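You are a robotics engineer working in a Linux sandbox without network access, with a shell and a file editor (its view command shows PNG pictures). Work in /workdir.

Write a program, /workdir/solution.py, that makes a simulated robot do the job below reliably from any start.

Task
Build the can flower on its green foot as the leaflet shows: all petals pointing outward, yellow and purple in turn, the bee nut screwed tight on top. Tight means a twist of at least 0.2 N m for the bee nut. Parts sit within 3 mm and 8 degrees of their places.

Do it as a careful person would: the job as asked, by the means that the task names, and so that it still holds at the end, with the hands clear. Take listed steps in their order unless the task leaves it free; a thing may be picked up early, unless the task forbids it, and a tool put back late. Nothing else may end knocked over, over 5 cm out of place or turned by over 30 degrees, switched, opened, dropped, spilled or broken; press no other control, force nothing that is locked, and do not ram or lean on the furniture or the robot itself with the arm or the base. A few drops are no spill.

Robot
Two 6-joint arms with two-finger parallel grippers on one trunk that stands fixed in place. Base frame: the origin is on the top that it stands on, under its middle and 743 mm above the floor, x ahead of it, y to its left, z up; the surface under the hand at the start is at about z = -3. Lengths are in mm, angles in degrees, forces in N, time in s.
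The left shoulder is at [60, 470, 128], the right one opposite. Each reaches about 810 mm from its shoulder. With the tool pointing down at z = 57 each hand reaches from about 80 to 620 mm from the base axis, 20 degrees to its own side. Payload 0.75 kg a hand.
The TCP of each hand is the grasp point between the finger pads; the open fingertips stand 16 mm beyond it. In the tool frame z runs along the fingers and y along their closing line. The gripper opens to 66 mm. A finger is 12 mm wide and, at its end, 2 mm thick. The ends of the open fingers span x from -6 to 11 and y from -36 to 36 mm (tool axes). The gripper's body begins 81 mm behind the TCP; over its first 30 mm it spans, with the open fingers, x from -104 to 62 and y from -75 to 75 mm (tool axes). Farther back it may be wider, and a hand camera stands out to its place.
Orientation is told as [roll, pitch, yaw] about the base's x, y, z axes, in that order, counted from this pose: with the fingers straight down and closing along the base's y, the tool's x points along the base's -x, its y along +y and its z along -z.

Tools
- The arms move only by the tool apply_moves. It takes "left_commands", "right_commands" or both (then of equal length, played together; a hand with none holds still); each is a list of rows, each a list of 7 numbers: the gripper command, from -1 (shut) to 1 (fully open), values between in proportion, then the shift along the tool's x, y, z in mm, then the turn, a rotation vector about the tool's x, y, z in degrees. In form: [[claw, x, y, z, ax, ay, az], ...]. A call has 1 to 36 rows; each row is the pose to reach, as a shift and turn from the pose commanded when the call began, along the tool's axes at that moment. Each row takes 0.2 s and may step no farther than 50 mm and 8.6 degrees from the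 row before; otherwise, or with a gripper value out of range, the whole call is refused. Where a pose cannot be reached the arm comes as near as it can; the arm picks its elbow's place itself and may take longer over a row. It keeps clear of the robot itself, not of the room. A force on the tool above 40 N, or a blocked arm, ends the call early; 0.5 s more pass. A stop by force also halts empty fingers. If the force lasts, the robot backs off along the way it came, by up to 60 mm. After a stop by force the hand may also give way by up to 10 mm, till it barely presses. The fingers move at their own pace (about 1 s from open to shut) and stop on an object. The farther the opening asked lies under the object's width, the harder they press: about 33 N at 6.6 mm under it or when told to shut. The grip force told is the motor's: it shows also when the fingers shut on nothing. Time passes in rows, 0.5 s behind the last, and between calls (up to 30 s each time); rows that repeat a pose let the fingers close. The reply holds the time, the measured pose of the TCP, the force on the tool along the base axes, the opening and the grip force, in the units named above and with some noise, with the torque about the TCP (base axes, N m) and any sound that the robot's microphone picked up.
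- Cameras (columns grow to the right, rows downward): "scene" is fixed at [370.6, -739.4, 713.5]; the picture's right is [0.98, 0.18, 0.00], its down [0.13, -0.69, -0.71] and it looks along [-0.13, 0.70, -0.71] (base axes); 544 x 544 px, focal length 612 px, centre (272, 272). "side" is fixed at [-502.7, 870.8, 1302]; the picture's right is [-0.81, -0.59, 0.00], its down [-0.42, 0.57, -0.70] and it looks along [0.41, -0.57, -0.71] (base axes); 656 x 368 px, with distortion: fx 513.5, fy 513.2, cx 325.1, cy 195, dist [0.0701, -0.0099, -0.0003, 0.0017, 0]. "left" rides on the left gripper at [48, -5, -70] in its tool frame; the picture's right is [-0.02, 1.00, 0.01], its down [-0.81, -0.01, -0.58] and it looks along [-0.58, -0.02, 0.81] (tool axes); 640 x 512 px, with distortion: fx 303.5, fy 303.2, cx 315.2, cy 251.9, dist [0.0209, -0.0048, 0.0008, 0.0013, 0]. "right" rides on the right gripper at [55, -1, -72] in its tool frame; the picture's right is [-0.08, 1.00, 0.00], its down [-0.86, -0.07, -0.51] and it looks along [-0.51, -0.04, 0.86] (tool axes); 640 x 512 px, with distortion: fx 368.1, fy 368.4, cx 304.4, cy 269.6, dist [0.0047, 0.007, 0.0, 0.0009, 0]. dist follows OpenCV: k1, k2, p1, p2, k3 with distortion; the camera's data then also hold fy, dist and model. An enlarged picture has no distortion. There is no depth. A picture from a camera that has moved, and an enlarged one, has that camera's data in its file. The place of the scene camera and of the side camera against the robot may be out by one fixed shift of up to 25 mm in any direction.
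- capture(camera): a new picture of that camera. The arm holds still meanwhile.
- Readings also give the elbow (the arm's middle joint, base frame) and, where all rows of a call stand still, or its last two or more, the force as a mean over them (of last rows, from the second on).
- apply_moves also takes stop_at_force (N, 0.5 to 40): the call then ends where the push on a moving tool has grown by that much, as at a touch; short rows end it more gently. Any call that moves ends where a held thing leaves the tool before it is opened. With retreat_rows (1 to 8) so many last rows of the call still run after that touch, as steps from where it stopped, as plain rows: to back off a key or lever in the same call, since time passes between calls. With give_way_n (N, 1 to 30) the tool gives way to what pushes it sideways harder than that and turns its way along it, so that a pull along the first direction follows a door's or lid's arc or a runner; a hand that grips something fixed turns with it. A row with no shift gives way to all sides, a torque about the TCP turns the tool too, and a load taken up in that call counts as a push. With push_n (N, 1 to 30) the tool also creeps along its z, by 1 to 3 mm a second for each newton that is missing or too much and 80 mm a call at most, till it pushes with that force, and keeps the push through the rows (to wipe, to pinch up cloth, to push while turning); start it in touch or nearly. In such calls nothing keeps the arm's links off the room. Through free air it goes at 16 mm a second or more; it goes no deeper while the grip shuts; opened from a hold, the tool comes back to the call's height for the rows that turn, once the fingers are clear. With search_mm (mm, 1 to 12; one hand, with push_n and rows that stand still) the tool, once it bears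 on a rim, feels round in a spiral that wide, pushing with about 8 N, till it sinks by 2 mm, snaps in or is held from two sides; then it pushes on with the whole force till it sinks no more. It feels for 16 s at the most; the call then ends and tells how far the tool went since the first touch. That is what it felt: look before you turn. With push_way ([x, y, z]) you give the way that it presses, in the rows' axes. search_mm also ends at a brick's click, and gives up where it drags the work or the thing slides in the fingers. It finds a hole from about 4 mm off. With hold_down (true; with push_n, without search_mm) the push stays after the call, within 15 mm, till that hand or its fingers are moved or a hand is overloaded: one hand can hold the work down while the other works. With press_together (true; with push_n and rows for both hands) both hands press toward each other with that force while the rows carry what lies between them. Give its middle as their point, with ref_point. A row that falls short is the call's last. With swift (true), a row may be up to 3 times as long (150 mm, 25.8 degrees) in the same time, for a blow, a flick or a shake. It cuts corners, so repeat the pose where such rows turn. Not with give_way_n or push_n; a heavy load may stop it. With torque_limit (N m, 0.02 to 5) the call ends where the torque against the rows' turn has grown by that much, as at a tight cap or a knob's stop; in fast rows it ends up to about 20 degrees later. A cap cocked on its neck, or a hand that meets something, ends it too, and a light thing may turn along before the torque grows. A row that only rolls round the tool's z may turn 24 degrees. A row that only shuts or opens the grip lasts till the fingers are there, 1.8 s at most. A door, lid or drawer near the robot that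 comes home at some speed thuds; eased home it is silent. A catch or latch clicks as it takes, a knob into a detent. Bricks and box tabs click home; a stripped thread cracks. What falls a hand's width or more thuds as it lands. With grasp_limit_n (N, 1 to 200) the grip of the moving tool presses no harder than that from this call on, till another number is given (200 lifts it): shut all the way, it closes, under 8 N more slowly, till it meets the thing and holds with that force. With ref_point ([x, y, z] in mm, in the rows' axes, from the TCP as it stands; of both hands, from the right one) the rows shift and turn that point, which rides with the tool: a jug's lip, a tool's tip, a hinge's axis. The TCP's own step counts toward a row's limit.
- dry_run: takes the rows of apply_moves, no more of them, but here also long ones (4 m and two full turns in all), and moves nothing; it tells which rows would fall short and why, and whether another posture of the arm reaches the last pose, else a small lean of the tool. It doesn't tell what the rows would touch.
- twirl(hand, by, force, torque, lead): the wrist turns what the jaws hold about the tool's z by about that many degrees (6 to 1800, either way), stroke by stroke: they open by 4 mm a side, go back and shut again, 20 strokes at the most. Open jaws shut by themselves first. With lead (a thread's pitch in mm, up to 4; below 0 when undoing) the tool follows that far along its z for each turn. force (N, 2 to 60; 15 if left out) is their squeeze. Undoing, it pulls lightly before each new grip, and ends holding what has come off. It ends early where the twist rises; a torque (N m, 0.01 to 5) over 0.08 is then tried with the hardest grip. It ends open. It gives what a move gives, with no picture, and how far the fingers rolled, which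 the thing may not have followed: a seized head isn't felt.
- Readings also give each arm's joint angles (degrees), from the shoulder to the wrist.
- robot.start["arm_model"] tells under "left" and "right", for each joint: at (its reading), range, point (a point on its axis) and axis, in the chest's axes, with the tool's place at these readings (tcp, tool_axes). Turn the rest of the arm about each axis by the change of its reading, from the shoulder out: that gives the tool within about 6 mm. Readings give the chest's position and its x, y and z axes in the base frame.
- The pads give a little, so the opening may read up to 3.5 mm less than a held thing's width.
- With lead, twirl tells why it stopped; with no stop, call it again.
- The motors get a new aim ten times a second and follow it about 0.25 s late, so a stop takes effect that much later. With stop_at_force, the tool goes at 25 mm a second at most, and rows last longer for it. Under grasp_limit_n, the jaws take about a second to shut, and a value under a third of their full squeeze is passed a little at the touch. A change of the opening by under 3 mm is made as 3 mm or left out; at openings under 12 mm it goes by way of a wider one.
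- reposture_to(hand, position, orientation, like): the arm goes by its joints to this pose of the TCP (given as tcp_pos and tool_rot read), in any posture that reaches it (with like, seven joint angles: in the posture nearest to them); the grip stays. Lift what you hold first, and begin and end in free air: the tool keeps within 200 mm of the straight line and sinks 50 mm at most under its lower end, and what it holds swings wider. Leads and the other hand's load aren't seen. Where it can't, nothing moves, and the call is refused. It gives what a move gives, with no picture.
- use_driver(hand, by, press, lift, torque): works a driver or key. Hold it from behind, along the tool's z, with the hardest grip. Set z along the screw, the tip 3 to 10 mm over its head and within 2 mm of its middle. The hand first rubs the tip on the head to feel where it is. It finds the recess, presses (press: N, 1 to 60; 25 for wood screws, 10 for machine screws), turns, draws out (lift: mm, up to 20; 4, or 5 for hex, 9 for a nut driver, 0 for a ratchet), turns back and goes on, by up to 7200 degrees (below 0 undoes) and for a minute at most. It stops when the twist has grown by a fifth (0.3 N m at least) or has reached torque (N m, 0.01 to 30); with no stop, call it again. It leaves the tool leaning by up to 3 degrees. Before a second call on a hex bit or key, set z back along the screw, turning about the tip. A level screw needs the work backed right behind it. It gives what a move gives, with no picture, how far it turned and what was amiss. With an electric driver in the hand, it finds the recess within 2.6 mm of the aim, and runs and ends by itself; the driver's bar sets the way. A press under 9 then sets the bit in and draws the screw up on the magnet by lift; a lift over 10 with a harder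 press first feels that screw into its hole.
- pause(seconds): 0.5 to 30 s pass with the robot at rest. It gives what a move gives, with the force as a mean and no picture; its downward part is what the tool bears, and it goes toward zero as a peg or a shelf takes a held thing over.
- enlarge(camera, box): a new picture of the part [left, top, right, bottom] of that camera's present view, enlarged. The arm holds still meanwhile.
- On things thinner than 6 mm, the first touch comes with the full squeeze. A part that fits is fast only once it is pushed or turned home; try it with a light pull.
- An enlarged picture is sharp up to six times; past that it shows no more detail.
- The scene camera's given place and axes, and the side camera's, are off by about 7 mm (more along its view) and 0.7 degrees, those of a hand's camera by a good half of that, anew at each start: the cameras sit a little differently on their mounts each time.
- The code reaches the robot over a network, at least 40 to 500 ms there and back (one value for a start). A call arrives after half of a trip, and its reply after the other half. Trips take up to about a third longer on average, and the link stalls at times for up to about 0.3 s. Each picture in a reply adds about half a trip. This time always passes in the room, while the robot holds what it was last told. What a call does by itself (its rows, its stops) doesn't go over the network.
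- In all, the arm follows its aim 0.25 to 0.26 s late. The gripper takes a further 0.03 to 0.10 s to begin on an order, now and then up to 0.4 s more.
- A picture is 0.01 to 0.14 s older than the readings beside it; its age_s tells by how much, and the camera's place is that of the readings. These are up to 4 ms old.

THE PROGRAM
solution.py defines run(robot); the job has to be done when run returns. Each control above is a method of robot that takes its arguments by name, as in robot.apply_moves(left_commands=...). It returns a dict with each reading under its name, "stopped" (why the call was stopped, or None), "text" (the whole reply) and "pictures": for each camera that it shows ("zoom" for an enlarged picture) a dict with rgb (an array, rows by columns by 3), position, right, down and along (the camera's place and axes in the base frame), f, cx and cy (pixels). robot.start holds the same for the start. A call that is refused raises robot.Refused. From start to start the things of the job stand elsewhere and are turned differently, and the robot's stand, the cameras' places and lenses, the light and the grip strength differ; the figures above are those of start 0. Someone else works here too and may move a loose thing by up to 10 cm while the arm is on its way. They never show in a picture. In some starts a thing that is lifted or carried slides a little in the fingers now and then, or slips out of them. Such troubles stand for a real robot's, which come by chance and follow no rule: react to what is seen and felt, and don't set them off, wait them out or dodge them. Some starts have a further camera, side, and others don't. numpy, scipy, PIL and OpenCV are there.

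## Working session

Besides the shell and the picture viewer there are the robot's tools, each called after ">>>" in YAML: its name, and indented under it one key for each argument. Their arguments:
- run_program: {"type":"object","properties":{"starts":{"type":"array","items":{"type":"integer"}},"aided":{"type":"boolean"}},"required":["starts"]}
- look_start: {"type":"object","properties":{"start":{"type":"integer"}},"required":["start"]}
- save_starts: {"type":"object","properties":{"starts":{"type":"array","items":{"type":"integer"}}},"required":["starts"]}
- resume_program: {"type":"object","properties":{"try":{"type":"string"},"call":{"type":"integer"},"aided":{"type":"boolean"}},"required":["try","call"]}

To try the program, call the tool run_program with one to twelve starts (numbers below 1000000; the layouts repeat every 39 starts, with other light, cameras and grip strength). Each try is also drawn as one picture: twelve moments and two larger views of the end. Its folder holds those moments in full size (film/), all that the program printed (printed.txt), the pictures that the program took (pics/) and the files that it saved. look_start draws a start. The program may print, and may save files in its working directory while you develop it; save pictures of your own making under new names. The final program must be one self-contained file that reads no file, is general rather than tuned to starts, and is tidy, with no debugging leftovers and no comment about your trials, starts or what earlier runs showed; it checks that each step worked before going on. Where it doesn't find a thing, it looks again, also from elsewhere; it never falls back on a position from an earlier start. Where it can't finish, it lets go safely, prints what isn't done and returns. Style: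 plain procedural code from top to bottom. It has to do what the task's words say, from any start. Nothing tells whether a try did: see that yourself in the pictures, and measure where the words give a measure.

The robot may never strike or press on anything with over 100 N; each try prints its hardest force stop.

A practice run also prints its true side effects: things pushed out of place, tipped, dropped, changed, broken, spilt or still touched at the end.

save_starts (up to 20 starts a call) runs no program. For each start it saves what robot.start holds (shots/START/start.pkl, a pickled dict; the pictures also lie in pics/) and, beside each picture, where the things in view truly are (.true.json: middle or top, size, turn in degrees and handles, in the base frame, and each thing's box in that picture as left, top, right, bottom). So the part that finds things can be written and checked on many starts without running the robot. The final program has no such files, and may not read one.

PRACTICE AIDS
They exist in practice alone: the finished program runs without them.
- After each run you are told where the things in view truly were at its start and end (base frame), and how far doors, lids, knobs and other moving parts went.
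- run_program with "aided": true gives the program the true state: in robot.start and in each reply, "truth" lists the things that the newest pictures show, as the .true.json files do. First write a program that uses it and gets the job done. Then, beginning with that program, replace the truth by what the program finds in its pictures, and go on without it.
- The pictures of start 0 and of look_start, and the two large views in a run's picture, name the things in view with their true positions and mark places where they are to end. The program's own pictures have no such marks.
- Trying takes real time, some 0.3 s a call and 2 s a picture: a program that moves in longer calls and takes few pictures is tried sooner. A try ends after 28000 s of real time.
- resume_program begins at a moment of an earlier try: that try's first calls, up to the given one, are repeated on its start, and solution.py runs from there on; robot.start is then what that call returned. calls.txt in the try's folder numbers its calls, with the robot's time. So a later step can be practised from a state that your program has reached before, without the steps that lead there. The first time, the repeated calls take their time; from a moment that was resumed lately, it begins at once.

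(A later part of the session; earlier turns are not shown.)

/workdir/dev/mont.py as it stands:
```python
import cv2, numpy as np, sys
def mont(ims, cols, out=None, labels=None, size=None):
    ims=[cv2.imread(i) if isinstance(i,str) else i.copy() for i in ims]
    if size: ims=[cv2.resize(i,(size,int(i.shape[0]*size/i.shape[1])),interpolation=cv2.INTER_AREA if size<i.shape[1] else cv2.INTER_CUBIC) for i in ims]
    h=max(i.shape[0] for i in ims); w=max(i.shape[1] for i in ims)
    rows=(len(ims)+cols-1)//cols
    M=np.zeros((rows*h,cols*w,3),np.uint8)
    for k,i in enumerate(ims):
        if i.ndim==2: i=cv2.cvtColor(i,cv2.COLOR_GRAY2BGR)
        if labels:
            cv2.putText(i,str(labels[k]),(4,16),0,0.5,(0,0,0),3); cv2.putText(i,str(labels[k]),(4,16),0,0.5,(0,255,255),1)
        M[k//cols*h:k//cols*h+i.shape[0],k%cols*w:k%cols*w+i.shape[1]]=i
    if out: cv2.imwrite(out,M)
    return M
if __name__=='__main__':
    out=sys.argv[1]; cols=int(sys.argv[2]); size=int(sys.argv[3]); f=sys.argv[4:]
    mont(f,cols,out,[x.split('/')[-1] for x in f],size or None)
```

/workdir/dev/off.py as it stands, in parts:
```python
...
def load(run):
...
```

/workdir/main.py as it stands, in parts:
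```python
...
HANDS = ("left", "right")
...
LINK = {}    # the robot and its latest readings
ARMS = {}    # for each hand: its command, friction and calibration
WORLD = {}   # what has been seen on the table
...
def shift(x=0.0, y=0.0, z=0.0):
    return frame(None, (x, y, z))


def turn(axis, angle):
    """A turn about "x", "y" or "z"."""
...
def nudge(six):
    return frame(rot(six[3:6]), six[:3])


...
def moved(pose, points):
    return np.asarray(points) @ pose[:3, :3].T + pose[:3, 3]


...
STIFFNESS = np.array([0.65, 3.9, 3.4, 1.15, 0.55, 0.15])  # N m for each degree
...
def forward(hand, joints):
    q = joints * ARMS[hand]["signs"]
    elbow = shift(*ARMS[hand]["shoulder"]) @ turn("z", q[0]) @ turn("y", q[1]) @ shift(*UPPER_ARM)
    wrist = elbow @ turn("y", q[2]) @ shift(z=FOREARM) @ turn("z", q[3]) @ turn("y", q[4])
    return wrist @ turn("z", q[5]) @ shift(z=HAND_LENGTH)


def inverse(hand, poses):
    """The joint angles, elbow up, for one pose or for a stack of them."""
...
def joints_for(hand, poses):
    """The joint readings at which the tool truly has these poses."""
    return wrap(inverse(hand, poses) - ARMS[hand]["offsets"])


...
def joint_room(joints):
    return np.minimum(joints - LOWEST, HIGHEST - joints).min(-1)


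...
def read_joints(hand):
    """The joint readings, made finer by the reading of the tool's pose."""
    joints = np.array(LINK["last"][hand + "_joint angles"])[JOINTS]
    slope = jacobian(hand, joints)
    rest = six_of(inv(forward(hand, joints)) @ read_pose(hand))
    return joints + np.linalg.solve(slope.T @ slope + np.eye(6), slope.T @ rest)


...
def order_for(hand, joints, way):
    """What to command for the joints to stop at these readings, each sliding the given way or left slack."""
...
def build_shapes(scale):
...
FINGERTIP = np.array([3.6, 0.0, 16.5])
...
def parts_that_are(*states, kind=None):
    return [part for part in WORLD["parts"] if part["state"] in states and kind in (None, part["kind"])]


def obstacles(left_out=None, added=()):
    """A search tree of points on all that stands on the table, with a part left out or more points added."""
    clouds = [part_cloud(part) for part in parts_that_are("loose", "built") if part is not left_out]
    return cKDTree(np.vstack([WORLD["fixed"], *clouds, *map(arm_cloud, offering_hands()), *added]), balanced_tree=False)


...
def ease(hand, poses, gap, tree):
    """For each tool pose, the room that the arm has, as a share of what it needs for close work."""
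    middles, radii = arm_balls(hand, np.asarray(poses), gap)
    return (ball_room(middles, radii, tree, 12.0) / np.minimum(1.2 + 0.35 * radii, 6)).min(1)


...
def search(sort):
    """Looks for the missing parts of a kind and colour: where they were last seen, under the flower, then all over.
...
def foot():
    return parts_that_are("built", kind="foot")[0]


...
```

```bash
cd /workdir && sed -n '/^def overviews/,$p' src/65_looking.py; sed -n '/^def same_part/,/^def begin/p' src/60_survey.py | head -120; cat dev/i1.py | head -30
```

```text
def overviews(hand, place, tilts=(12, 30, 48), sides=(-50, 50)):
    """Views of the table round a place, from different sides."""
    place = np.r_[place[:2], WORLD["table"]]
    points = place + np.vstack([circle(radius, 0, 12) for radius in (25, 70, 115)])
    away = bearing(place - ARMS[hand]["shoulder"])
    steps = np.array(list(itertools.product(tilts, range(0, 360, 45), (240, 310), (0, -33, 33))))
    views = []
    for side in sides:
        poses = [shift(*place) @ turn("z", away + side) @ turn("y", 180 - tilt) @ turn("z", roll) @ shift(z=-distance)
                 @ turn("y", aside) @ turn("x", -10) @ inv(ARMS[hand]["mount"])
                 for tilt, roll, distance, aside in steps]
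        views += best_views(hand, poses, (steps[:, 0] + np.abs(steps[:, 3])) / 150, points)[:1]
    return views


def take_in(sighting):
    """Books a sighting: of a known part, or of a missing one. That takes more evidence where it was missed before."""
    kind, colour = sighting["kind"], sighting["colour"]
    for part in parts_that_are("loose"):
        if same_part(part, sighting, 12):
            part["pose"] = levelled(kind, sighting["pose"])
            return
    misses = sum(same_part(missed, sighting, 12) for missed in WORLD["missed"])
    if (kind, colour) in wanted() and evidence([sighting]) > 1 + 0.7 * misses:
        lost = [part for part in parts_that_are("lost", kind=kind) if part["colour"] == colour]
        if not lost:
            WORLD["parts"].append(new_part(sighting))
        (lost or WORLD["parts"])[-1].update(state="loose", pose=levelled(kind, sighting["pose"]), setbacks=0)


def levelled(kind, pose):
    """A round part that is seen nearly upright stands upright."""
    return aligned(pose, UP) if "petal" not in kind and pose[2, 2] > 0.995 else pose


def stray_outlines(wide, kind, colour):
    """The outlines of the likeliest patches of a colour that no known part accounts for, each cut to a part's size."""
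    known = parts_mask(wide, [part for part in parts_that_are("loose", "built") if part["colour"] == colour])
    radius, ranked = SHAPES[kind]["radius"], []
    for patch in patches(~grown(~grown(colour_mask(wide, colour), 2), 2) & ~grown(known | finger_mask(wide), 4), 30):
        per_mm = wide["focal"] / moved(inv(camera_of(wide)), on_level(wide, outline_of(patch).mean(0), 10))[0, 2]
        middle = cv2.minMaxLoc(cv2.GaussianBlur(np.float32(patch), (0, 0), radius * per_mm / 2))[3]
        core = patch & (cv2.circle(np.zeros(patch.shape), middle, int(radius * per_mm), 1, -1) > 0)
        ground = WORLD["heights"].flat[norm(GRID - on_level(wide, middle, 10)[0, :2], axis=2).argmin()]
        on_flower = norm((on_level(wide, middle, 100) - rod_top())[0, :2]) < 100
        if core.any() and per_mm > 0.6 and (ground < 30 or on_flower):
            ranked.append((abs(np.log(patch.sum() / (1.5 * radius * per_mm) ** 2)), outline_of(core)))
    return [outline for _, outline in sorted(ranked, key=lambda pair: pair[0])[:4]]


def look_for(hand, wide, kind, colour):
    """The best sighting, if any, of a part that has fallen against something, onto the flower or under it."""
    ledges = [part["pose"][2, 3] - WORLD["table"] + 6 for part in parts_that_are("built")
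              if part["kind"] in ("foot", "leaves", *PETAL_OF)]
    sightings = []
    for outline in stray_outlines(wide, kind, colour):
        levels = [level for level in ledges if norm((on_level(wide, outline, level).mean(0) - rod_top())[:2]) < 125]
        points = on_level(wide, outline, 10)
        close = zoom_on(hand, points, max(12, 2 * (SHAPES[kind]["radius"] - spread(points))))
        paint = colour_mask(close, colour) & covered(close, [points])
        for level, thorough in itertools.product([0.0] + levels, (False, True)) if paint.any() else ():
            sightings.append(recognise(close, kind, colour, paint, thorough, level=level))
    return sorted(filter(None, sightings), key=lambda sighting: sighting["score"])[-1:]


def search_from(hand, joints, sort):
    if sort in wanted() and clearances(hand, [pose_at(hand, joints)], obstacles())[0] > 9:
        travel(hand, joints)
        if ARMS[hand]["gap"] < FULL_GAP:
            set_gap(hand, FULL_GAP)
        wide, sightings = look_round(hand, thorough=True)
        clear = any((sighting["kind"], sighting["colour"]) == sort and sighting["score"] > 0.8
                    for sighting in sightings)
        if parts_that_are("built") and not clear:
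            sightings += look_for(hand, wide, *sort)
        for sighting in sorted(sightings, key=lambda sighting: -sighting["score"]):
            take_in(sighting)


def search(sort):
    """Looks for the missing parts of a kind and colour: where they were last seen, under the flower, then all over.

    A part that was let go in its place, and is found nowhere else, is taken to be hidden there.
    """
    kind, looks = sort[0], []
    lost = [part for part in parts_that_are("lost", kind=kind) if part["colour"] == sort[1]]
    WORLD["missed"][:0] = map(dict, lost)
    places = [middle_of(part) for part in WORLD["missed"] if (part["kind"], part["colour"]) == sort][:3]
    for place in places:
        hands = sorted(HANDS, key=lambda hand: norm(tool_pose(hand)[:3, 3] - place))
        looks += [(hand, joints) for hand in hands for joints in overviews(hand, place)]
    if places and parts_that_are("built"):
        for place, hand in itertools.product((places[0], rod_top()), HANDS):
            looks += [(hand, joints) for joints in overviews(hand, place, (50, 60), (-65, 0, 65))]
        if norm((places[0] - rod_top())[:2]) < 160:
            attempt(look_at_flower, nearer_hand(), over_flower(nearer_hand()), anchor())
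    for hand, joints in itertools.chain(looks, *SURVEYS):
        attempt(search_from, hand, joints, sort)
    for part in lost:
        if part["state"] == "lost" and "seat" in part:
            print(f"A {kind} could not be checked.")
            part.update(state="built", pose=part.pop("seat"), checked=np.inf)
    if sort in wanted():
        WORLD["sought"].append(sort)
        raise Setback(f"a {kind} is not found")


def swing_of_petals(picture, disc):
    """By how much the petals of a disc have swung round the rod, as their colours tell it."""
    swings, load, back = np.arange(-60, 60), ARMS[picture["hand"]]["load"], inv(camera_of(picture))
    held = [dict(load, pose=pose_at(picture["hand"], picture["joints"]) @ inv(load["grasp"]))] if load else []
    free, match = ~parts_mask(picture, held) & ~finger_mask(picture), -np.abs(swings) / 200
    for petal in parts_that_are("built", kind=PETAL_OF[disc["kind"]]):
        shape, paint = SHAPES[petal["kind"]], (colour_mask(picture, petal["colour"]) - 0.6) * free
        points = moved(inv(disc["pose"]) @ slot_pose(disc, petal["slot"]), shape["skin"][shape["painted"], :3])
        for i, swing in enumerate(swings):
            spots = pixels(picture, moved(back @ disc["pose"] @ turn("z", swing), points))
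            match[i] += np.mean(values_at(paint, spots) * inside(picture, spots))
    return swings[match.argmax()]


def slot_match(picture, disc, twists):
    """For each twist of a disc, how clearly the picture shows the edges of its empty slots: from 0 to 1."""
    follow_anchor(disc)
    local = inv(camera_of(picture)) @ disc["pose"]
    edges = seen_edges(picture, disc["kind"], disc["pose"], screens_in(picture, middle_of(disc), disc))[0]
    slots = edges[edges[:, 8] + edges[:, 11] > 1.99]
    if len(slots) < 14:
        return np.zeros(len(twists))
    strengths = np.array([contrasts(picture, *drawn_edges(picture, local @ turn("z", twist), slots), 1.5)[1].max(1)
                          for twist in twists])
    return (strengths / (strengths + 4)).mean(1)


def turn_to_slots(picture, disc):
    """Finds how a disc on the rod is turned: by its empty slots, if need be after a rough guess by its petals.

    Tells whether it is sure of that.
    """
    kind, seen = disc["kind"], disc["pose"]
    planted, swing = len(parts_that_are("built", kind=PETAL_OF[kind])), swing_of_petals(picture, disc)
    twists = np.linspace(-1, 1, 81) * (12 if planted else 30)
    for guess in (swing, 0):
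        disc["pose"] = seen @ turn("z", guess)
        if planted == 6:
            return True
        pose = disc["pose"] @ turn("z", twists[slot_match(picture, disc, twists).argmax()])
        screens = screens_in(picture, middle_of(disc), disc)
        disc["pose"] = fit_pose(picture, kind, pose, screens, 0.5, (1.0, 2.0))["pose"]
        if slot_match(picture, disc, [0])[0] > 0.6:
            return True
    disc["pose"] = seen
    follow_anchor(disc)
    return False


def sightings_near(picture, part):
    """Tries for a known part that has shifted a little, fallen over, or slid in the hand that offers it."""
    kind, colour = part["kind"], part["colour"]
    if offering_hands():
        poses = slid_poses(kind, part["pose"], tool_pose(offering_hands()[0]))
        return [best_fit(picture, kind, colour, poses, part, reach=5.0, slack=(4.0, 8.0))]
    sightings = [refind(picture, part)]
    if part["state"] == "loose":
        free = ~parts_mask(picture, [near for near in parts_that_are("loose", "built") if near is not part])
        paint = patches(colour_mask(picture, colour) & free & grown(parts_mask(picture, [part]), 90), 200)
        sightings += [recognise(picture, kind, colour, patch, rare, part)
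                      for patch in paint[:1] for rare in (False, True)]
    return sightings


def look_at(hand, part, margin=9.0):
    """Measures a part anew from where the hand is."""
    kind, colour = part["kind"], part["colour"]
    picture = zoom_on(hand, moved(part["pose"], SHAPES[kind]["hull"]), margin)
    sighting = best_fit(picture, kind, colour, [part["pose"]], part, reach=3.0, slack=(3.0, 3.0))
    if not sighting or sighting["score"] < 0.72:
        rivals = filter(None, [sighting, *sightings_near(picture, part)])
        sighting = max(rivals, key=lambda rival: rival["score"], default=None)
    if not sighting or sighting["shown"] < (0.12 if kind in PETAL_OF else 0.2):
        return False
    part["pose"] = twisted_like(kind, sighting["pose"], part["pose"])
    if kind == "foot":
        eye = camera_of(picture)[:3, 3]
        top = eye + (rod_top() - eye) * (WORLD["table"] - eye[2]) / (part["pose"][2, 3] - eye[2])
        part["pose"] = frame(aligned(part["pose"], UP)[:3, :3], top - UP * SHAPES["foot"]["height"])
    elif part["state"] == "built" and kind in PETAL_OF:
        return turn_to_slots(picture, part)
    else:
        part["pose"] = levelled(kind, part["pose"])
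    return True


def look_past_fingers(hand, disc):
    """Corrects a disc's pose by as much of it as shows from right over it."""
    picture = zoom_on(hand, moved(disc["pose"], SHAPES[disc["kind"]]["hull"]), 4.0)
    screens = screens_in(picture, middle_of(disc), disc)
    sighting = fit_pose(picture, disc["kind"], disc["pose"], screens, 1.5, (0.8, 0.3))
    if sighting["score"] > 0.7 and norm((sighting["pose"] - disc["pose"])[:3, 3]) < 1.8:
        disc["pose"] = sighting["pose"]


def go_and_look(hand, near, part, points=None):
    for joints in close_views(hand, near, part, points):
        travel(hand, joints)
        if look_at(hand, part):
            return True
    return False


def slid_poses(kind, pose, tool):
    """Poses that a held part may have come to: swung or slid in the fingers, spun, or tipped before they shut."""
    tip, base = tool @ shift(*FINGERTIP), pose @ shift(z=SHAPES[kind]["hull"][:, 2].min())
    changes = [turn("y", angle) for angle in (0, -7, 7, -14, 14, -22, 22, -32, 32, -44, 44)]
    for way in (-1, 1):
        changes += [turn("x", 8 * way), turn("z", 8 * way), shift(x=6 * way), shift(z=6 * way)]
    spun = [pose @ turn("z", angle) for angle in (-12, 12, -24, 24, -36, 36, -48, 48)[:SHAPES[kind]["period"] // 15]]
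    tipped = [base @ turn("y", angle) @ inv(base) @ pose for angle in (13, 26, -13)]
    return [tip @ change @ inv(tip) @ pose for change in changes] + spun + tipped


def look_in_hand(hand):
    """Measures how the part lies between the fingers, unless other things hide it."""
    part, tool = ARMS[hand]["load"], tool_pose(hand)
    kind, pose = part["kind"], tool @ inv(part["grasp"])
    picture = zoom_on(hand, moved(pose, SHAPES[kind]["hull"]), 6.0)
    points = moved(pose, seen_edges(picture, kind, pose, hand_screens(hand, tool, picture["gap"], part))[0][:, :3])
    if unscreened(points, camera_of(picture)[:3, 3], part_screens(pose[:3, 3], part)).sum() < 0.5 * len(points):
        return False
    sighting = None
    for poses, reach, slack in (([pose], 0.5, 1.0), ([pose], 2.5, 2.0), (slid_poses(kind, pose, tool), 5.0, 4.0)):
        if not sighting or sighting["score"] < (0.75 if reach > 3 else 0.85):
            rival = best_fit(picture, kind, None, poses, part, reach=reach, slack=(slack, 2 * slack))
            lead = 0.04 if rival and sighting and same_part(rival, sighting, 12) else 0.15
            if rival and (not sighting or rival["score"] > sighting["score"] + lead):
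                sighting = rival
    if sighting:
        part["grasp"] = inv(twisted_like(kind, sighting["pose"], pose)) @ pose_at(hand, picture["joints"])
    return bool(sighting)


def same_part(a, b, reach):
    if (a["kind"], a["colour"]) != (b["kind"], b["colour"]) or norm(middle_of(a) - middle_of(b)) > reach:
        return False
    return norm(six_of(inv(a["pose"]) @ twisted_like(b["kind"], b["pose"], a["pose"]))[3:]) < 22


def twisted_like(kind, pose, model):
    """Of the poses that look the same as this one, the one that is turned most like the model."""
    relative, period = pose[:3, :3].T @ model[:3, :3], SHAPES[kind]["period"]
    twist = np.degrees(np.arctan2(relative[1, 0] - relative[0, 1], relative[0, 0] + relative[1, 1]))
    return pose @ turn("z", twist - wrap(twist, period) if period else twist)


def leeway(hand):
    """How far off, in mm, this hand's camera may still place a thing."""
    views = {sighting["joints"].round().tobytes() for sighting in WORLD["sightings"] if sighting["hand"] == hand}
    return (50, 40, 22, 12)[min(len(views), 3)]


def refind(picture, part):
    """Looks for a known part at or near its place."""
    kind, colour, rest = part["kind"], part["colour"], shift(z=-WORLD["table"]) @ part["pose"]
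    twists = (0,) if not SHAPES[kind]["period"] else (0, -5, 5)
    poses = likely_poses(picture, kind, colour_mask(picture, colour), middle_of(part),
                         [turn("z", twist) @ rest for twist in twists], 1)
    sighting = best_fit(picture, kind, colour, poses + [part["pose"]], part)
    return sighting if sighting and same_part(part, sighting, max(15, leeway(picture["hand"]))) else None


def recognise(picture, kind, colour, patch, thorough, part=None, level=0.0):
    """The sighting of a part that makes this patch and lies at this height over the table, if there is one."""
    place = on_level(picture, outline_of(patch), level + 10).mean(0)
    rests = shift(z=level) @ ways_to_lie(kind, thorough)
    poses = likely_poses(picture, kind, patch, place, rests, 8 if thorough else 4)
    doubt, least = leeway(picture["hand"]), 0.4 if WORLD["surveyed"] else 0.55
    sighting = best_fit(picture, kind, colour, poses, part, slack=(doubt * 0.7, 10.0))
    if not sighting or any(same_part(built, sighting, 12) for built in parts_that_are("built")):
        return None
    doubt += 14 * (WORLD["surveyed"] and sighting["score"] > 0.78)
    return sighting if sighting["shown"] > least and abs(lowest_point(sighting) - level - 5) < doubt else None


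def lowest_point(part):
    return moved(part["pose"], SHAPES[part["kind"]]["hull"])[:, 2].min() - WORLD["table"]


def parts_in(picture, outline, thorough=False):
    """Sightings of the parts within an outline on the table."""
    region, place = covered(picture, [outline]), outline.mean(0)
    per_mm = picture["focal"] / moved(inv(camera_of(picture)), place)[2]
    known = parts_that_are("loose", "built")
    found = [refind(picture, part) for part in known
             if part["state"] == "loose" and norm((middle_of(part) - place)[:2]) < spread(outline) + 10]
    found = [sighting for sighting in found if sighting]
    for kind, colour in wanted() if WORLD["surveyed"] else KIT:
        free = ~grown(parts_mask(picture, found + known * WORLD["surveyed"]), 5)
        if kind == "spacer":
            places = patches(region & free, 250 * per_mm ** 2)[:1] if not found else []
        else:
            least, most = np.array(PATCH_AREAS[kind]) * per_mm ** 2
            places = [patch for patch in patches(~grown(~grown(colour_mask(picture, colour), 3), 3) & free, least)
                      if patch.sum() < most and region[patch].mean() > 0.4][:2]
        for patch in places:
            sighting = recognise(picture, kind, colour, patch, False)
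            sighting = sighting or thorough and recognise(picture, kind, colour, patch, True)
            if sighting and all(norm(middle_of(sighting) - middle_of(earlier)) > 8 for earlier in found):
                found.append(sighting)
    return found


def wanted():
    """The kinds and colours of which parts are still missing."""
    have = [(part["kind"], part["colour"]) for part in WORLD["parts"] if part["state"] != "lost"]
    return [sort for sort, count in KIT.items() if have.count(sort) < count]


def sighted_pose(sighting, scale=None):
    local = sighting["local"]
    return camera_of(sighting) @ frame(local[:3, :3], local[:3, 3] * (scale or WORLD["scale"]) / sighting["scale"])


def group_sightings():
    """Makes a part of each group of sightings that agree."""
    WORLD["parts"] = []
    for sighting in sorted(WORLD["sightings"], key=lambda sighting: -sighting["score"]):
        sighting["pose"] = sighted_pose(sighting)
        near = [part for part in WORLD["parts"] if same_part(
            part, sighting, 8 + max(leeway(sighting["hand"]), leeway(part["sightings"][0]["hand"])))]
        if near:
            min(near, key=lambda part: norm(middle_of(part) - middle_of(sighting)))["sightings"].append(sighting)
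        else:
            WORLD["parts"].append(new_part(sighting))


def new_part(sighting):
    return dict(kind=sighting["kind"], colour=sighting["colour"], pose=sighting["pose"], state="loose",
                sightings=[sighting], failed=[], setbacks=0, removals=0,
                slot=None, effort=0.0, rise=0.0, twist=0.0, checked=0)


def resting_errors(kind, pose, table):
    """How far a part that stands upright is from standing level on the table, in units of what is usual."""
    rest = SHAPES[kind]["rests"]["on its tab" if kind == "small petal" else "upright"]
    if angle_between(pose[2, :3], rest[2, :3]) > 12:
        return np.zeros(3)
    usual = [1.0, 1.5, 0.5] if "petal" in kind else [0.1, 0.1, 0.2]
    return np.r_[np.degrees(pose[2, :2] - rest[2, :2]), pose[2, 3] - rest[2, 3] - table] / usual


def sighting_weights(sighting):
    local, radius = sighting["local"], SHAPES[sighting["kind"]]["radius"]
    ray = local[:3, 3] @ local[:3, :3] * (0.001 + 0.06 / radius)
    floor = np.diag([0.2, 0.2, 0.2, 0.2, 0.2, 0.15 if SHAPES[sighting["kind"]]["period"] else 1000]) ** 2
    floor[:3, :3] += np.outer(ray, ray)
    return np.linalg.cholesky(inv(sighting["doubt"] + floor)).T


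def fingertip_shape():
    """The edges round the tips of the open fingers, in the tool frame."""
    edges = []
from f2 import *
run=sys.argv[1]; L,P=load(run); N=dict(notes(run))
W,A=pickle.load(open(sorted(glob.glob(f'/workdir/runs/{run}/state_*.pkl'))[0],'rb')); WORLD.update(W)
def at_pic(i):
    setstate(N[i][-1])
    for n,k,d,c in L:
        if 'left_tcp_pos' in d: LINK['last']=d
        if d.get('npic')==i+1: break
    return N[i]
def desc(m):
    if not m: return 'NONE'
    g=m['grasp']; return '%.1f %s az %.0f lean %.0f steps %d'%(m['cost'],m['hand'][0],wrap(bearing(g[:3,1])-90),np.degrees(np.arctan2(g[2,0],-g[2,2])),m['steps'])
if __name__=='__main__':
  for i in map(int,sys.argv[2:]):
    a=at_pic(i); part=WORLD['parts'][a[2]]; hand=a[1]; ARMS[hand]['load']=part
    print(moved(part['grasp'],FINGERTIP), part['grasp'][:3,2], part['pose'][:3,3], foot()['pose'][:3,3])
    tree=obstacles(part); g=part['grasp'][None]
    for pl in goals_for(part):
        print(pl['slot'],reach_costs(pl,g).ravel(),[ (joints_for(hand,t[0]).round(), ease(hand,t,grip_width(part['kind'])+PLAY,tree).round(2)) for t in tool_ways(pl,g)])
    t=time.time(); print(desc(plan(part,goals_for(part))),time.time()-t, np.array(free_spots(part,tree)))
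```

```bash
cd /workdir; cat dev/f2.py | head -30; ls runs/053_start71 | head -40; sed -n 96,106p src/20_shapes.py; sed -n '90,120p' dev/hooks.py; cat dev/ed.py; df -h /workdir | tail -1
```

```text
from off import *
def notes(run):
    for i,b in pickle.load(open(f'/workdir/runs/{run}/notes.pkl','rb')): yield i,pickle.loads(b)
def setstate(s):
    W,A=s; f=WORLD.get('fixed'); WORLD.update(W); WORLD['fixed']=f; [ARMS[h].update(A[h]) for h in HANDS]
    if abs(SHAPES['foot']['height']/152.6-W['scale'])>1e-6: build_shapes(W['scale'])
if __name__=='__main__':
    # usage: run picnumbers...
    run=sys.argv[1]; L,P=load(run); want=[int(a) for a in sys.argv[2:]]; ims=[]; N={}
    for i,a in notes(run): N[i]=a
    for i in want:
        p=pic(P[i]); a=N.get(i)
        if a: setstate(a[-1]); im=overlay(p,[s for s in a[3] if s][-1:] if a[0]!='parts_in' else a[3])
        else: im=bgr(p)
        cv2.putText(im,str(i),(5,35),0,1.2,(0,0,255),2); cv2.imwrite(f'/tmp/f2_{len(ims)}.png',im); ims.append(f'/tmp/f2_{len(ims)}.png')
    import subprocess; n=len(ims); c=min(n,3 if n<10 else 4)
    subprocess.run(['python3','/workdir/dev/mont.py','/workdir/view/a.png',str(c),str(min(640,1500//c))]+ims)
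calls.txt
dbg.txt
film
film.png
log.pkl
notes.pkl
pics
printed.txt
solution.py
state_176.pkl
state_202.pkl
state_221.pkl
state_247.pkl
state_271.pkl
state_299.pkl
state_326.pkl
state_354.pkl
state_372.pkl
state_400.pkl
state_431.pkl
state_458.pkl
state_481.pkl
state_494.pkl
state_527.pkl
state_541.pkl
state_571.pkl
state_596.pkl
state_624.pkl
state_651.pkl
state_680.pkl
state_704.pkl
state_729.pkl
state_741.pkl
state_768.pkl
state_801.pkl
state_918.pkl
state_940.pkl
state_954.pkl
state_970.pkl
    knob = turned_piece([(0, 0), (5.55, 0), (5.88, 0.4), (5.88, 9.5), (5.55, 10), (0, 10)], sharp=(4,))
    leaf = shift(6.8, 0, 1.65) @ turn("y", -10.1)
    hub = turned_piece([(10.5, 10), (10, 10), (10, 21), (9, 22), (4.45, 22), (3.45, 20.95), (3.45, 20)], (3, 4, 5))
    figure = turned_piece([(0, 12.5), (10, 14), (11.5, 18), (11.5, 26), (0, 27)], painted=False)
    return {
        "foot": [turned_piece([(49, 0), (49.75, 0.55), (49.75, 10.8), (49.15, 11.9), (11, 18.4), (0, 18.4)]),
                 turned_piece([(3.5, 18.4), (2.92, 18.4), (2.92, 151), (1.9, 152.6), (0, 152.6)], painted=False)],
        "tip": [turned_piece([(2.92, -12), (2.92, -1.6), (1.9, 0), (0, 0)], sharp=(2,))],
        "bead": [bead_piece(9, 22, (8.1, 0.9, 3), (8.1, 0.9, 3))],
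        "spacer": [bead_piece(10, 14, (9.4, 0.6, 2), (9.4, 0.6, 2))],
        "dome": [bead_piece(14, 12, (13.2, 0, 0.8), (12, 0.95, 3.4))],
for _n in ('search', 'set_aside', 'note_slip', 'find_flower'):
    def _w(*a, _n=_n, **k):
        c = COUNT['calls']; r = yield
        if COUNT['calls'] > c: dbg(_n.upper(), a[0], r, 'calls', COUNT['calls'] - c)
    _wrap(_n, _w)
_search0 = search
def search(kind):
    if COUNT['pics'] > 1300: raise RuntimeError('too many pictures')
    return _search0(kind)
def _ro(hand, start, angles, force, *a, **k):
    r = yield
    b = [p for p in WORLD['parts'] if p['kind'] == 'bee'][0]
    dbg('    screw', round(angles[-1]), 'T', r, miss_of(hand, start, FINGERTIP).round(1), 'Fz', LINK['last'][hand + '_ft_force'][2], 'gap', finger_gap(hand), 'rise %.1f' % b.get('rise', 0))
_wrap('screw', _ro)
def _ti(*a):
    checkpoint(); r = yield
_wrap('tighten', _ti)
import traceback
def attempt(act, *a, **k):
    try: act(*a, **k)
    except Setback as e:
        if act is not take_step: dbg('SETBACK', act.__name__, e)
    except (ValueError, IndexError, cv2.error): dbg('ERROR', traceback.format_exc())
for _n in ('inspect', 'confirm', 'screw_nut', 'look_for'):
    def _w(*a, _n=_n, **k):
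        c = COUNT['calls']
        if _n in ('inspect', 'screw_nut'): checkpoint(); dbg(_n.upper())
        r = yield
        if r: dbg(_n.upper(), r if not isinstance(r, list) else [(s['score'], s['pose'][:3, 3]) for s in r])
    _wrap(_n, _w)
_run = run
def sub(f,a,b):
    f='/workdir/src/'+f if '/' not in f else f
    s=open(f).read(); assert s.count(a)==1,(f,a,s.count(a)); open(f,'w').write(s.replace(a,b))
/dev/vda        252G   39G   43G  48% /
```

```bash
cd /workdir/dev && head -30 off.py && cat > u1.py <<'E'
from f2 import *
import re
def stage(run, kind, left=1):
    L,P=load(run)
    for f in sorted(glob.glob(f'/workdir/runs/{run}/state_*.pkl'),key=lambda f:-int(re.search(r'_(\d+)\.pkl',f).group(1))):
        W,A=pickle.load(open(f,'rb'))
        if sum(p['state']=='loose' and p['kind']==kind for p in W['parts'])==left: break
    WORLD.update(W); ARMS.update(A); build_shapes(W['scale'])
    c=int(re.search(r'_(\d+)\.pkl',f).group(1))
    for n,k,d,_ in L[:c+1]:
        if 'left_tcp_pos' in d: LINK['last']=d
    return parts_that_are('loose',kind=kind)[0]
if __name__=='__main__':
  for s in sys.argv[1:]:
    part=stage('053_start'+s,'small petal'); tree=obstacles(); c=foot()['pose'][:3,3]
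    steps=np.array(list(itertools.product(range(-45,46,15),(30,38,44,50),range(0,360,15))))
    T=np.array([shift(-50*WORLD['scale']-6,0,6)@turn('z',y)@turn('y',180-l)@turn('z',r)@shift(*-FINGERTIP) for y,l,r in steps])
    out=[];t=time.time()
    for az in range(0,360,15):
        tools=shift(*c)@turn('z',az)@T; best=0;b=None
        for h in HANDS:
            ok=joint_room(joints_for(h,tools))>4
            if ok.any():
                e=ease(h,tools[ok],0,tree)
                if e.max()>best: best=e.max(); b=steps[ok][e.argmax()]
        out.append('%.1f'%best+('(%d,%d,%d)'%tuple(b) if best>.6 and s=='71' else ''))
    print(s,c.round(),' '.join(out),round(time.time()-t,1))
E
python3 u1.py 71 72 73 74 75 76 77 78 80 82 84 85
```

```text
import sys,pickle,glob,time; sys.path.insert(0,'/workdir')
import main as M
from main import *
from mont import mont
np.set_printoptions(precision=2,suppress=True,linewidth=200)
def load(run):
    L=pickle.load(open(f'/workdir/runs/{run}/log.pkl','rb')); k=run.split('start')[1]
    L0=L[0][2] if 'left' in L[0][2].get('pictures',{}) else pickle.load(open('/workdir/runs/017_start22/log.pkl','rb'))[0][2]
    class Rb: start=dict(L0)
    import json
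    Rb.start['pictures']={h:dict(json.load(open(f'/workdir/runs/{run}/pics/000_{h}.json')),rgb=np.zeros((512,640,3))) for h in HANDS} if 'pictures' not in L0 else {h:dict(p,rgb=np.zeros((512,640,3))) for h,p in L0['pictures'].items()}
    set_up_arms(Rb); build_shapes(.965); WORLD.update(table=-4,parts=[],fixed=robot_cloud())
    fs=[f for f in sorted(glob.glob(f'/workdir/runs/{run}/pics/*.png'),key=lambda f:int(f.split('/')[-1].split('_')[0])) if '/000_' not in f]
    out=[]
    if 'left' not in L[0][2].get('pictures',{}) and L[0][2].get('pictures'): fs=fs[len(fs)-sum('npic' in e[2] for e in L):]
    for n,k,d,c in L:
        if 'left_tcp_pos' in d: last=d
        if 'npic' in d and len(out)<len(fs):
            p=list(d['pictures'].values())[0]; h=k['camera']
            out.append(dict(size=np.array([640,512]),file=fs[len(out)],hand=h,joints=d['q'].get(h),gap=last.get(h+'_finger_gap'),focal=p['f'],centre=np.array([p['cx'],p['cy']])-.5,truth=d.get('truth'),t=last['t'],tag=p.get('tag'),box=k.get('box')))
    return L,out
def pic(p): return dict(p,rgb=cv2.GaussianBlur(cv2.imread(p['file'])[:,:,::-1].astype(np.float32),(0,0),.8))
def bgr(p): return np.ascontiguousarray(p['rgb'][:,:,::-1].clip(0,255).astype(np.uint8))
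def overlay(p,S,im=None):
    im=bgr(p) if im is None else im
    for side in (-1,1):
        rim=FINGERTIP+[0,side*p['gap']/2,0]+np.array([[-7.5,.56*side,-8],[-5.1,0,0],[5.1,0,0],[8.05,.56*side,-8]])
        cv2.polylines(im,[np.round(16*pixels(p,moved(inv(ARMS[p['hand']]['mount']),rim))).astype(np.int32)],False,(255,255,0),1,cv2.LINE_AA,4)
    for i,s in enumerate(S):
        if 'local' not in s: continue
71 [100. 104.  -6.] 1.2(-15,50,270) 0.8(-45,50,0) 0.0 0.0 0.0 0.7(45,50,60) 1.2(15,50,60) 1.2(0,50,60) 1.2(-15,50,60) 1.5(30,44,90) 1.8(15,44,270) 1.8(-15,44,270) 1.2(-30,50,60) 1.2(15,50,285) 1.2(-15,50,300) 1.2(-30,50,300) 0.9(-30,50,315) 1.1(0,50,300) 1.2(-15,50,300) 1.2(15,50,60) 1.0(0,50,240) 1.2(15,50,60) 1.2(-15,50,300) 1.2(-30,50,300) 1.6
72 [301. -19.  -8.] 1.1 1.1 1.1 1.1 1.1 1.1 1.1 1.1 1.1 1.1 1.1 1.0 0.6 0.7 1.1 1.8 1.9 1.9 1.2 1.1 1.1 1.1 1.1 1.1 1.4
73 [246. -41.  -3.] 1.0 1.0 1.0 1.0 1.0 1.0 1.0 1.0 1.0 1.0 1.0 1.0 1.0 1.6 1.6 1.7 1.0 1.0 0.9 1.0 1.0 1.0 1.0 0.9 1.5
74 [337.  35.  -9.] 1.4 1.4 1.3 1.2 1.6 1.4 1.4 1.1 1.3 1.4 1.3 0.8 0.5 1.3 1.2 1.0 1.4 1.4 1.4 1.0 1.3 1.4 1.4 1.1 1.2
75 [308.  -9.  -1.] 1.2 1.4 1.2 1.2 1.2 1.2 1.2 1.4 2.0 1.7 1.2 0.9 0.9 0.9 1.2 1.2 1.2 1.2 1.2 1.2 1.2 1.2 1.2 1.2 1.4
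76 [291.  -8.  -6.] 1.1 1.2 1.2 1.2 1.1 1.2 1.2 1.2 1.1 1.2 1.2 1.1 0.9 1.1 1.1 1.1 1.1 1.2 2.0 1.6 1.2 1.2 1.2 1.2 1.4
77 [338. 284. -10.] 1.3 1.6 2.0 1.8 1.3 1.3 1.3 1.5 1.3 1.3 1.3 1.3 1.0 1.0 1.2 1.1 1.3 1.3 1.3 1.3 1.2 0.8 1.3 0.9 1.3
78 [155.  51.  -6.] 0.0 0.0 0.0 0.6 1.0 1.2 1.2 1.2 1.0 1.2 1.2 1.2 1.1 1.2 1.2 1.2 1.0 1.2 1.2 1.2 1.2 1.2 1.2 1.5 1.6
80 [287. 105.  -3.] 1.1 1.2 1.1 1.2 1.1 1.2 1.1 1.1 1.1 1.1 1.0 0.8 1.1 1.1 1.1 1.2 1.1 1.2 1.1 1.2 1.1 1.6 2.0 1.8 1.5
82 [292.  57. -10.] 1.3 1.6 1.6 1.3 1.3 1.6 1.8 1.6 1.3 1.3 1.5 1.2 1.3 1.3 1.6 1.3 1.3 1.6 1.6 1.3 1.3 1.6 1.6 1.3 1.4
84 [306.  11.  -4.] 1.4 1.2 1.1 1.3 1.4 1.1 1.0 1.4 1.4 1.1 0.9 0.8 0.2 0.5 1.1 1.2 1.2 0.9 1.2 1.4 1.4 1.2 1.1 1.4 1.4
85 [311. -17.  -6.] 1.0 1.1 1.1 1.1 1.0 1.1 1.1 1.1 1.0 1.1 1.1 1.1 0.7 0.9 1.1 1.0 0.9 1.1 1.2 1.2 1.0 1.1 1.1 1.1 1.3
```

```bash
cd /workdir && sed -n '/^def screw(/,/^def start_nut/p' src/85_nut.py | head -32; grep -l "MOVE foot" runs/05*/dbg.txt | head; f=$(grep -l "MOVE foot" runs/05*/dbg.txt | head -1); grep -A14 "MOVE foot" $f | cut -c1-170 | head -34; sed -n '/^def best_views/,/^def overviews/p' src/65_looking.py
```

```text
def screw(hand, start, angles, force, point=FINGERTIP):
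    """Turns a tool pose clockwise by these angles about a point of the tool, which bears down with a force in N.

    Tells the twist that this takes at the end.
    """
    axis = shift(*moved(start, point))
    tools = [axis @ shift(z=-PITCH * angle / 360) @ turn("z", -angle) @ inv(axis) @ start for angle in angles]
    path = joints_for(hand, tools)
    heights = np.array([moved(pose_at(hand, path[0] + step), point)[2] for step in np.eye(7, 6)])
    bearing_down = np.degrees(heights[6] - heights[:6]) / 1000 / STIFFNESS
    follow(hand, path + np.outer(force, bearing_down), rest=0, free=False, swift=True)
    return LINK["last"][hand + "_ft_torque"][2]


def start_nut(hand, bee):
runs/050_start48/dbg.txt
runs/051_start48/dbg.txt
runs/051_start54/dbg.txt
runs/051_start57/dbg.txt
runs/052_start68/dbg.txt
runs/053_start85/dbg.txt
[182 126s p162] MOVE foot green built [348.  -6.  -1.] tilt 0 1.7 l az 0 lean -42 steps 1 
[185 138s p163]   look_at foot True ['0.97/1.00'] [ 0.  -0.4 -0.9] [0. 0. 0.]
[187 142s p163]     settle 1.5 0 [ 1.1 -0.4  2.1] 
[188 143s p163]     settle 0.8 0 [-0.5 -0.3  1.3] 
[189 144s p163]     dip  5.3 [-0.4 -0.8  1.9]
[190 146s p163]     dip  1.9 [-1.1 -0.7  0.1]
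[192 150s p163]     push [16.1 10.3 -0.6] [-1.9, 15.8, 1.5]
[193 154s p163]     push [26.  14.7 -0.7] [1.0, 17.4, 0.2]
[197 158s p164]   look_at foot True ['0.88/1.00'] [ 0.1 -0.2  0.7] [-0. -0. -0.]
[197 158s p164] MOVE bead green loose [254. 208.  -1.] tilt 0 0.2 l az 0 lean 16 steps 1 
[199 162s p165]   look_at bead True ['0.87/1.00'] [ 0.7 -0.1 -0. ] [-0.1 -0.  -0. ]
[202 166s p165]     settle 1.5 1 [ 1.2  1.  -0.8] [ 0.4  0.5 -1.1]
[206 171s p165]     settle 0.8 3 [1.4 0.2 0.7] [ 0.3 -0.5  0.7]
[207 172s p165]     dip  4.7 [ 0.7 -0.7  1.4]
[208 174s p165]     dip  1.4 [ 0.4 -0.6 -0.2]
def best_views(hand, poses, costs, points, part=None):
    """Joint readings for up to three of the tool poses that are free, cheap and show the points well."""
    poses, mount, lens = np.array(poses), ARMS[hand]["mount"], ARMS[hand]["lens"]
    joints = joints_for(hand, poses)
    free = np.flatnonzero(joint_room(joints) > 2)
    if len(free):
        free = free[clearances(hand, poses[free], obstacles()) > 9]
    own, others = hand_screens(hand, np.eye(4), coming_gap(hand)), part_screens(points.mean(0), part)
    face = (part["pose"] @ BLADE_ROOT)[:3, 2] if part and "petal" in part["kind"] else UP
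    ranked, views = [], []
    for i in sorted(free, key=lambda i: costs[i]):
        if len(ranked) > 24 and costs[i] > sorted(ranked)[8][0]:
            break
        camera = poses[i] @ mount
        shown = points[inside(lens, pixels(lens, moved(inv(camera), points)), 14)]
        shown = shown[unscreened(moved(inv(poses[i]), shown), mount[:3, 3], own, 2.0)]
        share = unscreened(shown, camera[:3, 3], others).sum() / len(points)
        ray = unit(camera[:3, 3] - points.mean(0))
        grazing = np.clip(0.8 - 2 * min(ray[2], abs(ray @ face)), 0, 0.6)
        ranked.append((costs[i] + 1 - share + 2 * max(0.3 - share, 0) + grazing, i))
    for _, i in sorted(ranked):
        if all(norm(poses[i, :3, 3] - poses[taken, :3, 3]) > 45 for taken in views):
            views.append(i)
    return list(joints[views[:3]])


def close_views(hand, near, part, points=None):
    """Views of a part from close by, with the tool turned nearly as it is in a given pose."""
    if points is None:
        skin = SHAPES[part["kind"]]["skin"]
        points = moved(part["pose"], skin[::1 + len(skin) // 50, :3])
    steps = np.array(list(itertools.product(range(-75, 26, 25), range(-210, 211, 35), (25, 45, 75, 110), (0, 18, -30))))
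    poses = [near @ turn("y", -tilt) @ shift(x, y, -back) for x, y, back, tilt in steps]
    views = best_views(hand, poses, norm(steps * [1.2, 1.2, 1, 3], axis=1) / 420, points, part)
    if not views:
        raise Setback(f"the {part['kind']} cannot be seen from there")
    return views


def overviews(hand, place, tilts=(12, 30, 48), sides=(-50, 50)):
```

```bash
cd /workdir/dev && cat > u2.py <<'E'
from f2 import *
import re
for run in ('050_start48','051_start54','051_start57','052_start68','053_start85'):
    L,P=load(run); lines=open(f'/workdir/runs/{run}/dbg.txt').read().split('\n'); on=False
    for l in lines:
        if 'MOVE' in l: on='MOVE foot' in l
        if on and ' push [' in l:
            c=int(l[1:].split()[0]); n,k,d,cm=L[c]; h=[x for x in HANDS if x+'_commands' in k][0]; LINK['last']=d
            cmd=cm[h]@nudge(np.array(k[h+'_commands'][-1][1:])); q=read_joints(h)
            dq=inverse(h,cmd)-order_for(h,q,0)
            J=np.array([moved(forward(h,q+s),FINGERTIP)-moved(forward(h,q),FINGERTIP) for s in np.eye(6)])*57.3/1000
            F=np.linalg.lstsq(J/STIFFNESS[:,None],dq,rcond=None)[0]
            print(run,l[-52:],dq.round(1),F.round(1))
E
python3 u2.py
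```

```text
050_start48 0s p163]     push [16.1 10.3 -0.6] [-1.9, 15.8, 1.5] [ 1.9  0.8 -0.3 -0.  -0.2 -0.1] [-2.  -0.8 -1.4]
050_start48 54s p163]     push [26.  14.7 -0.7] [1.0, 17.4, 0.2] [ 2.9  0.8 -0.5  0.3 -0.1 -0.1] [-3.4 -0.4 -1.2]
051_start54 4s p158]     push [11.9 10.4 -0.1] [-4.4, 18.0, 4.0] [ 1.4  1.1 -0.9  0.3 -0.2 -0.7] [-1.  -1.3 -2.7]
051_start54 s p158]     push [18.4 11.2 -0.2] [-0.4, 14.1, -0.1] [ 2.1  0.6 -0.  -0.1 -0.5  0. ] [-1.5 -1.8 -2.2]
051_start57 s p184]     push [ 0.7 -2.4 -0.2] [7.2, -16.8, -1.4] [-0.  -1.2  0.9  0.  -0.3  0.1] [-0.4  0.4  2.3]
051_start57 s p184]     push [-0.1 -2.6 -0.1] [5.1, -12.7, -1.0] [-0.2 -1.   0.7  0.2 -0.1  0.2] [-0.4  0.8  1.9]
052_start68 4s p147]     push [19.3 13.7  0.2] [-2.9, 16.7, 1.0] [ 2.3  0.9 -0.4 -0.4 -0.4  0.5] [-1.7 -1.9 -1.9]
052_start68 8s p147]     push [23.5 13.9  0.5] [-1.5, 18.3, 3.3] [ 2.5  0.7 -0.1 -0.1 -0.7  0. ] [-1.9 -2.1 -2.2]
053_start85 0s p194]     push [ 6.7  7.8 -0.1] [-5.2, 22.2, 2.7] [ 1.1  1.1 -0.8 -0.2 -0.4 -0.2] [-0.6 -1.4 -1.6]
053_start85 3s p194]     push [12.   9.9 -0. ] [-4.7, 24.3, 2.1] [ 1.5  0.8 -0.3 -0.1 -0.8 -0.3] [-0.8 -2.3 -1.8]
```

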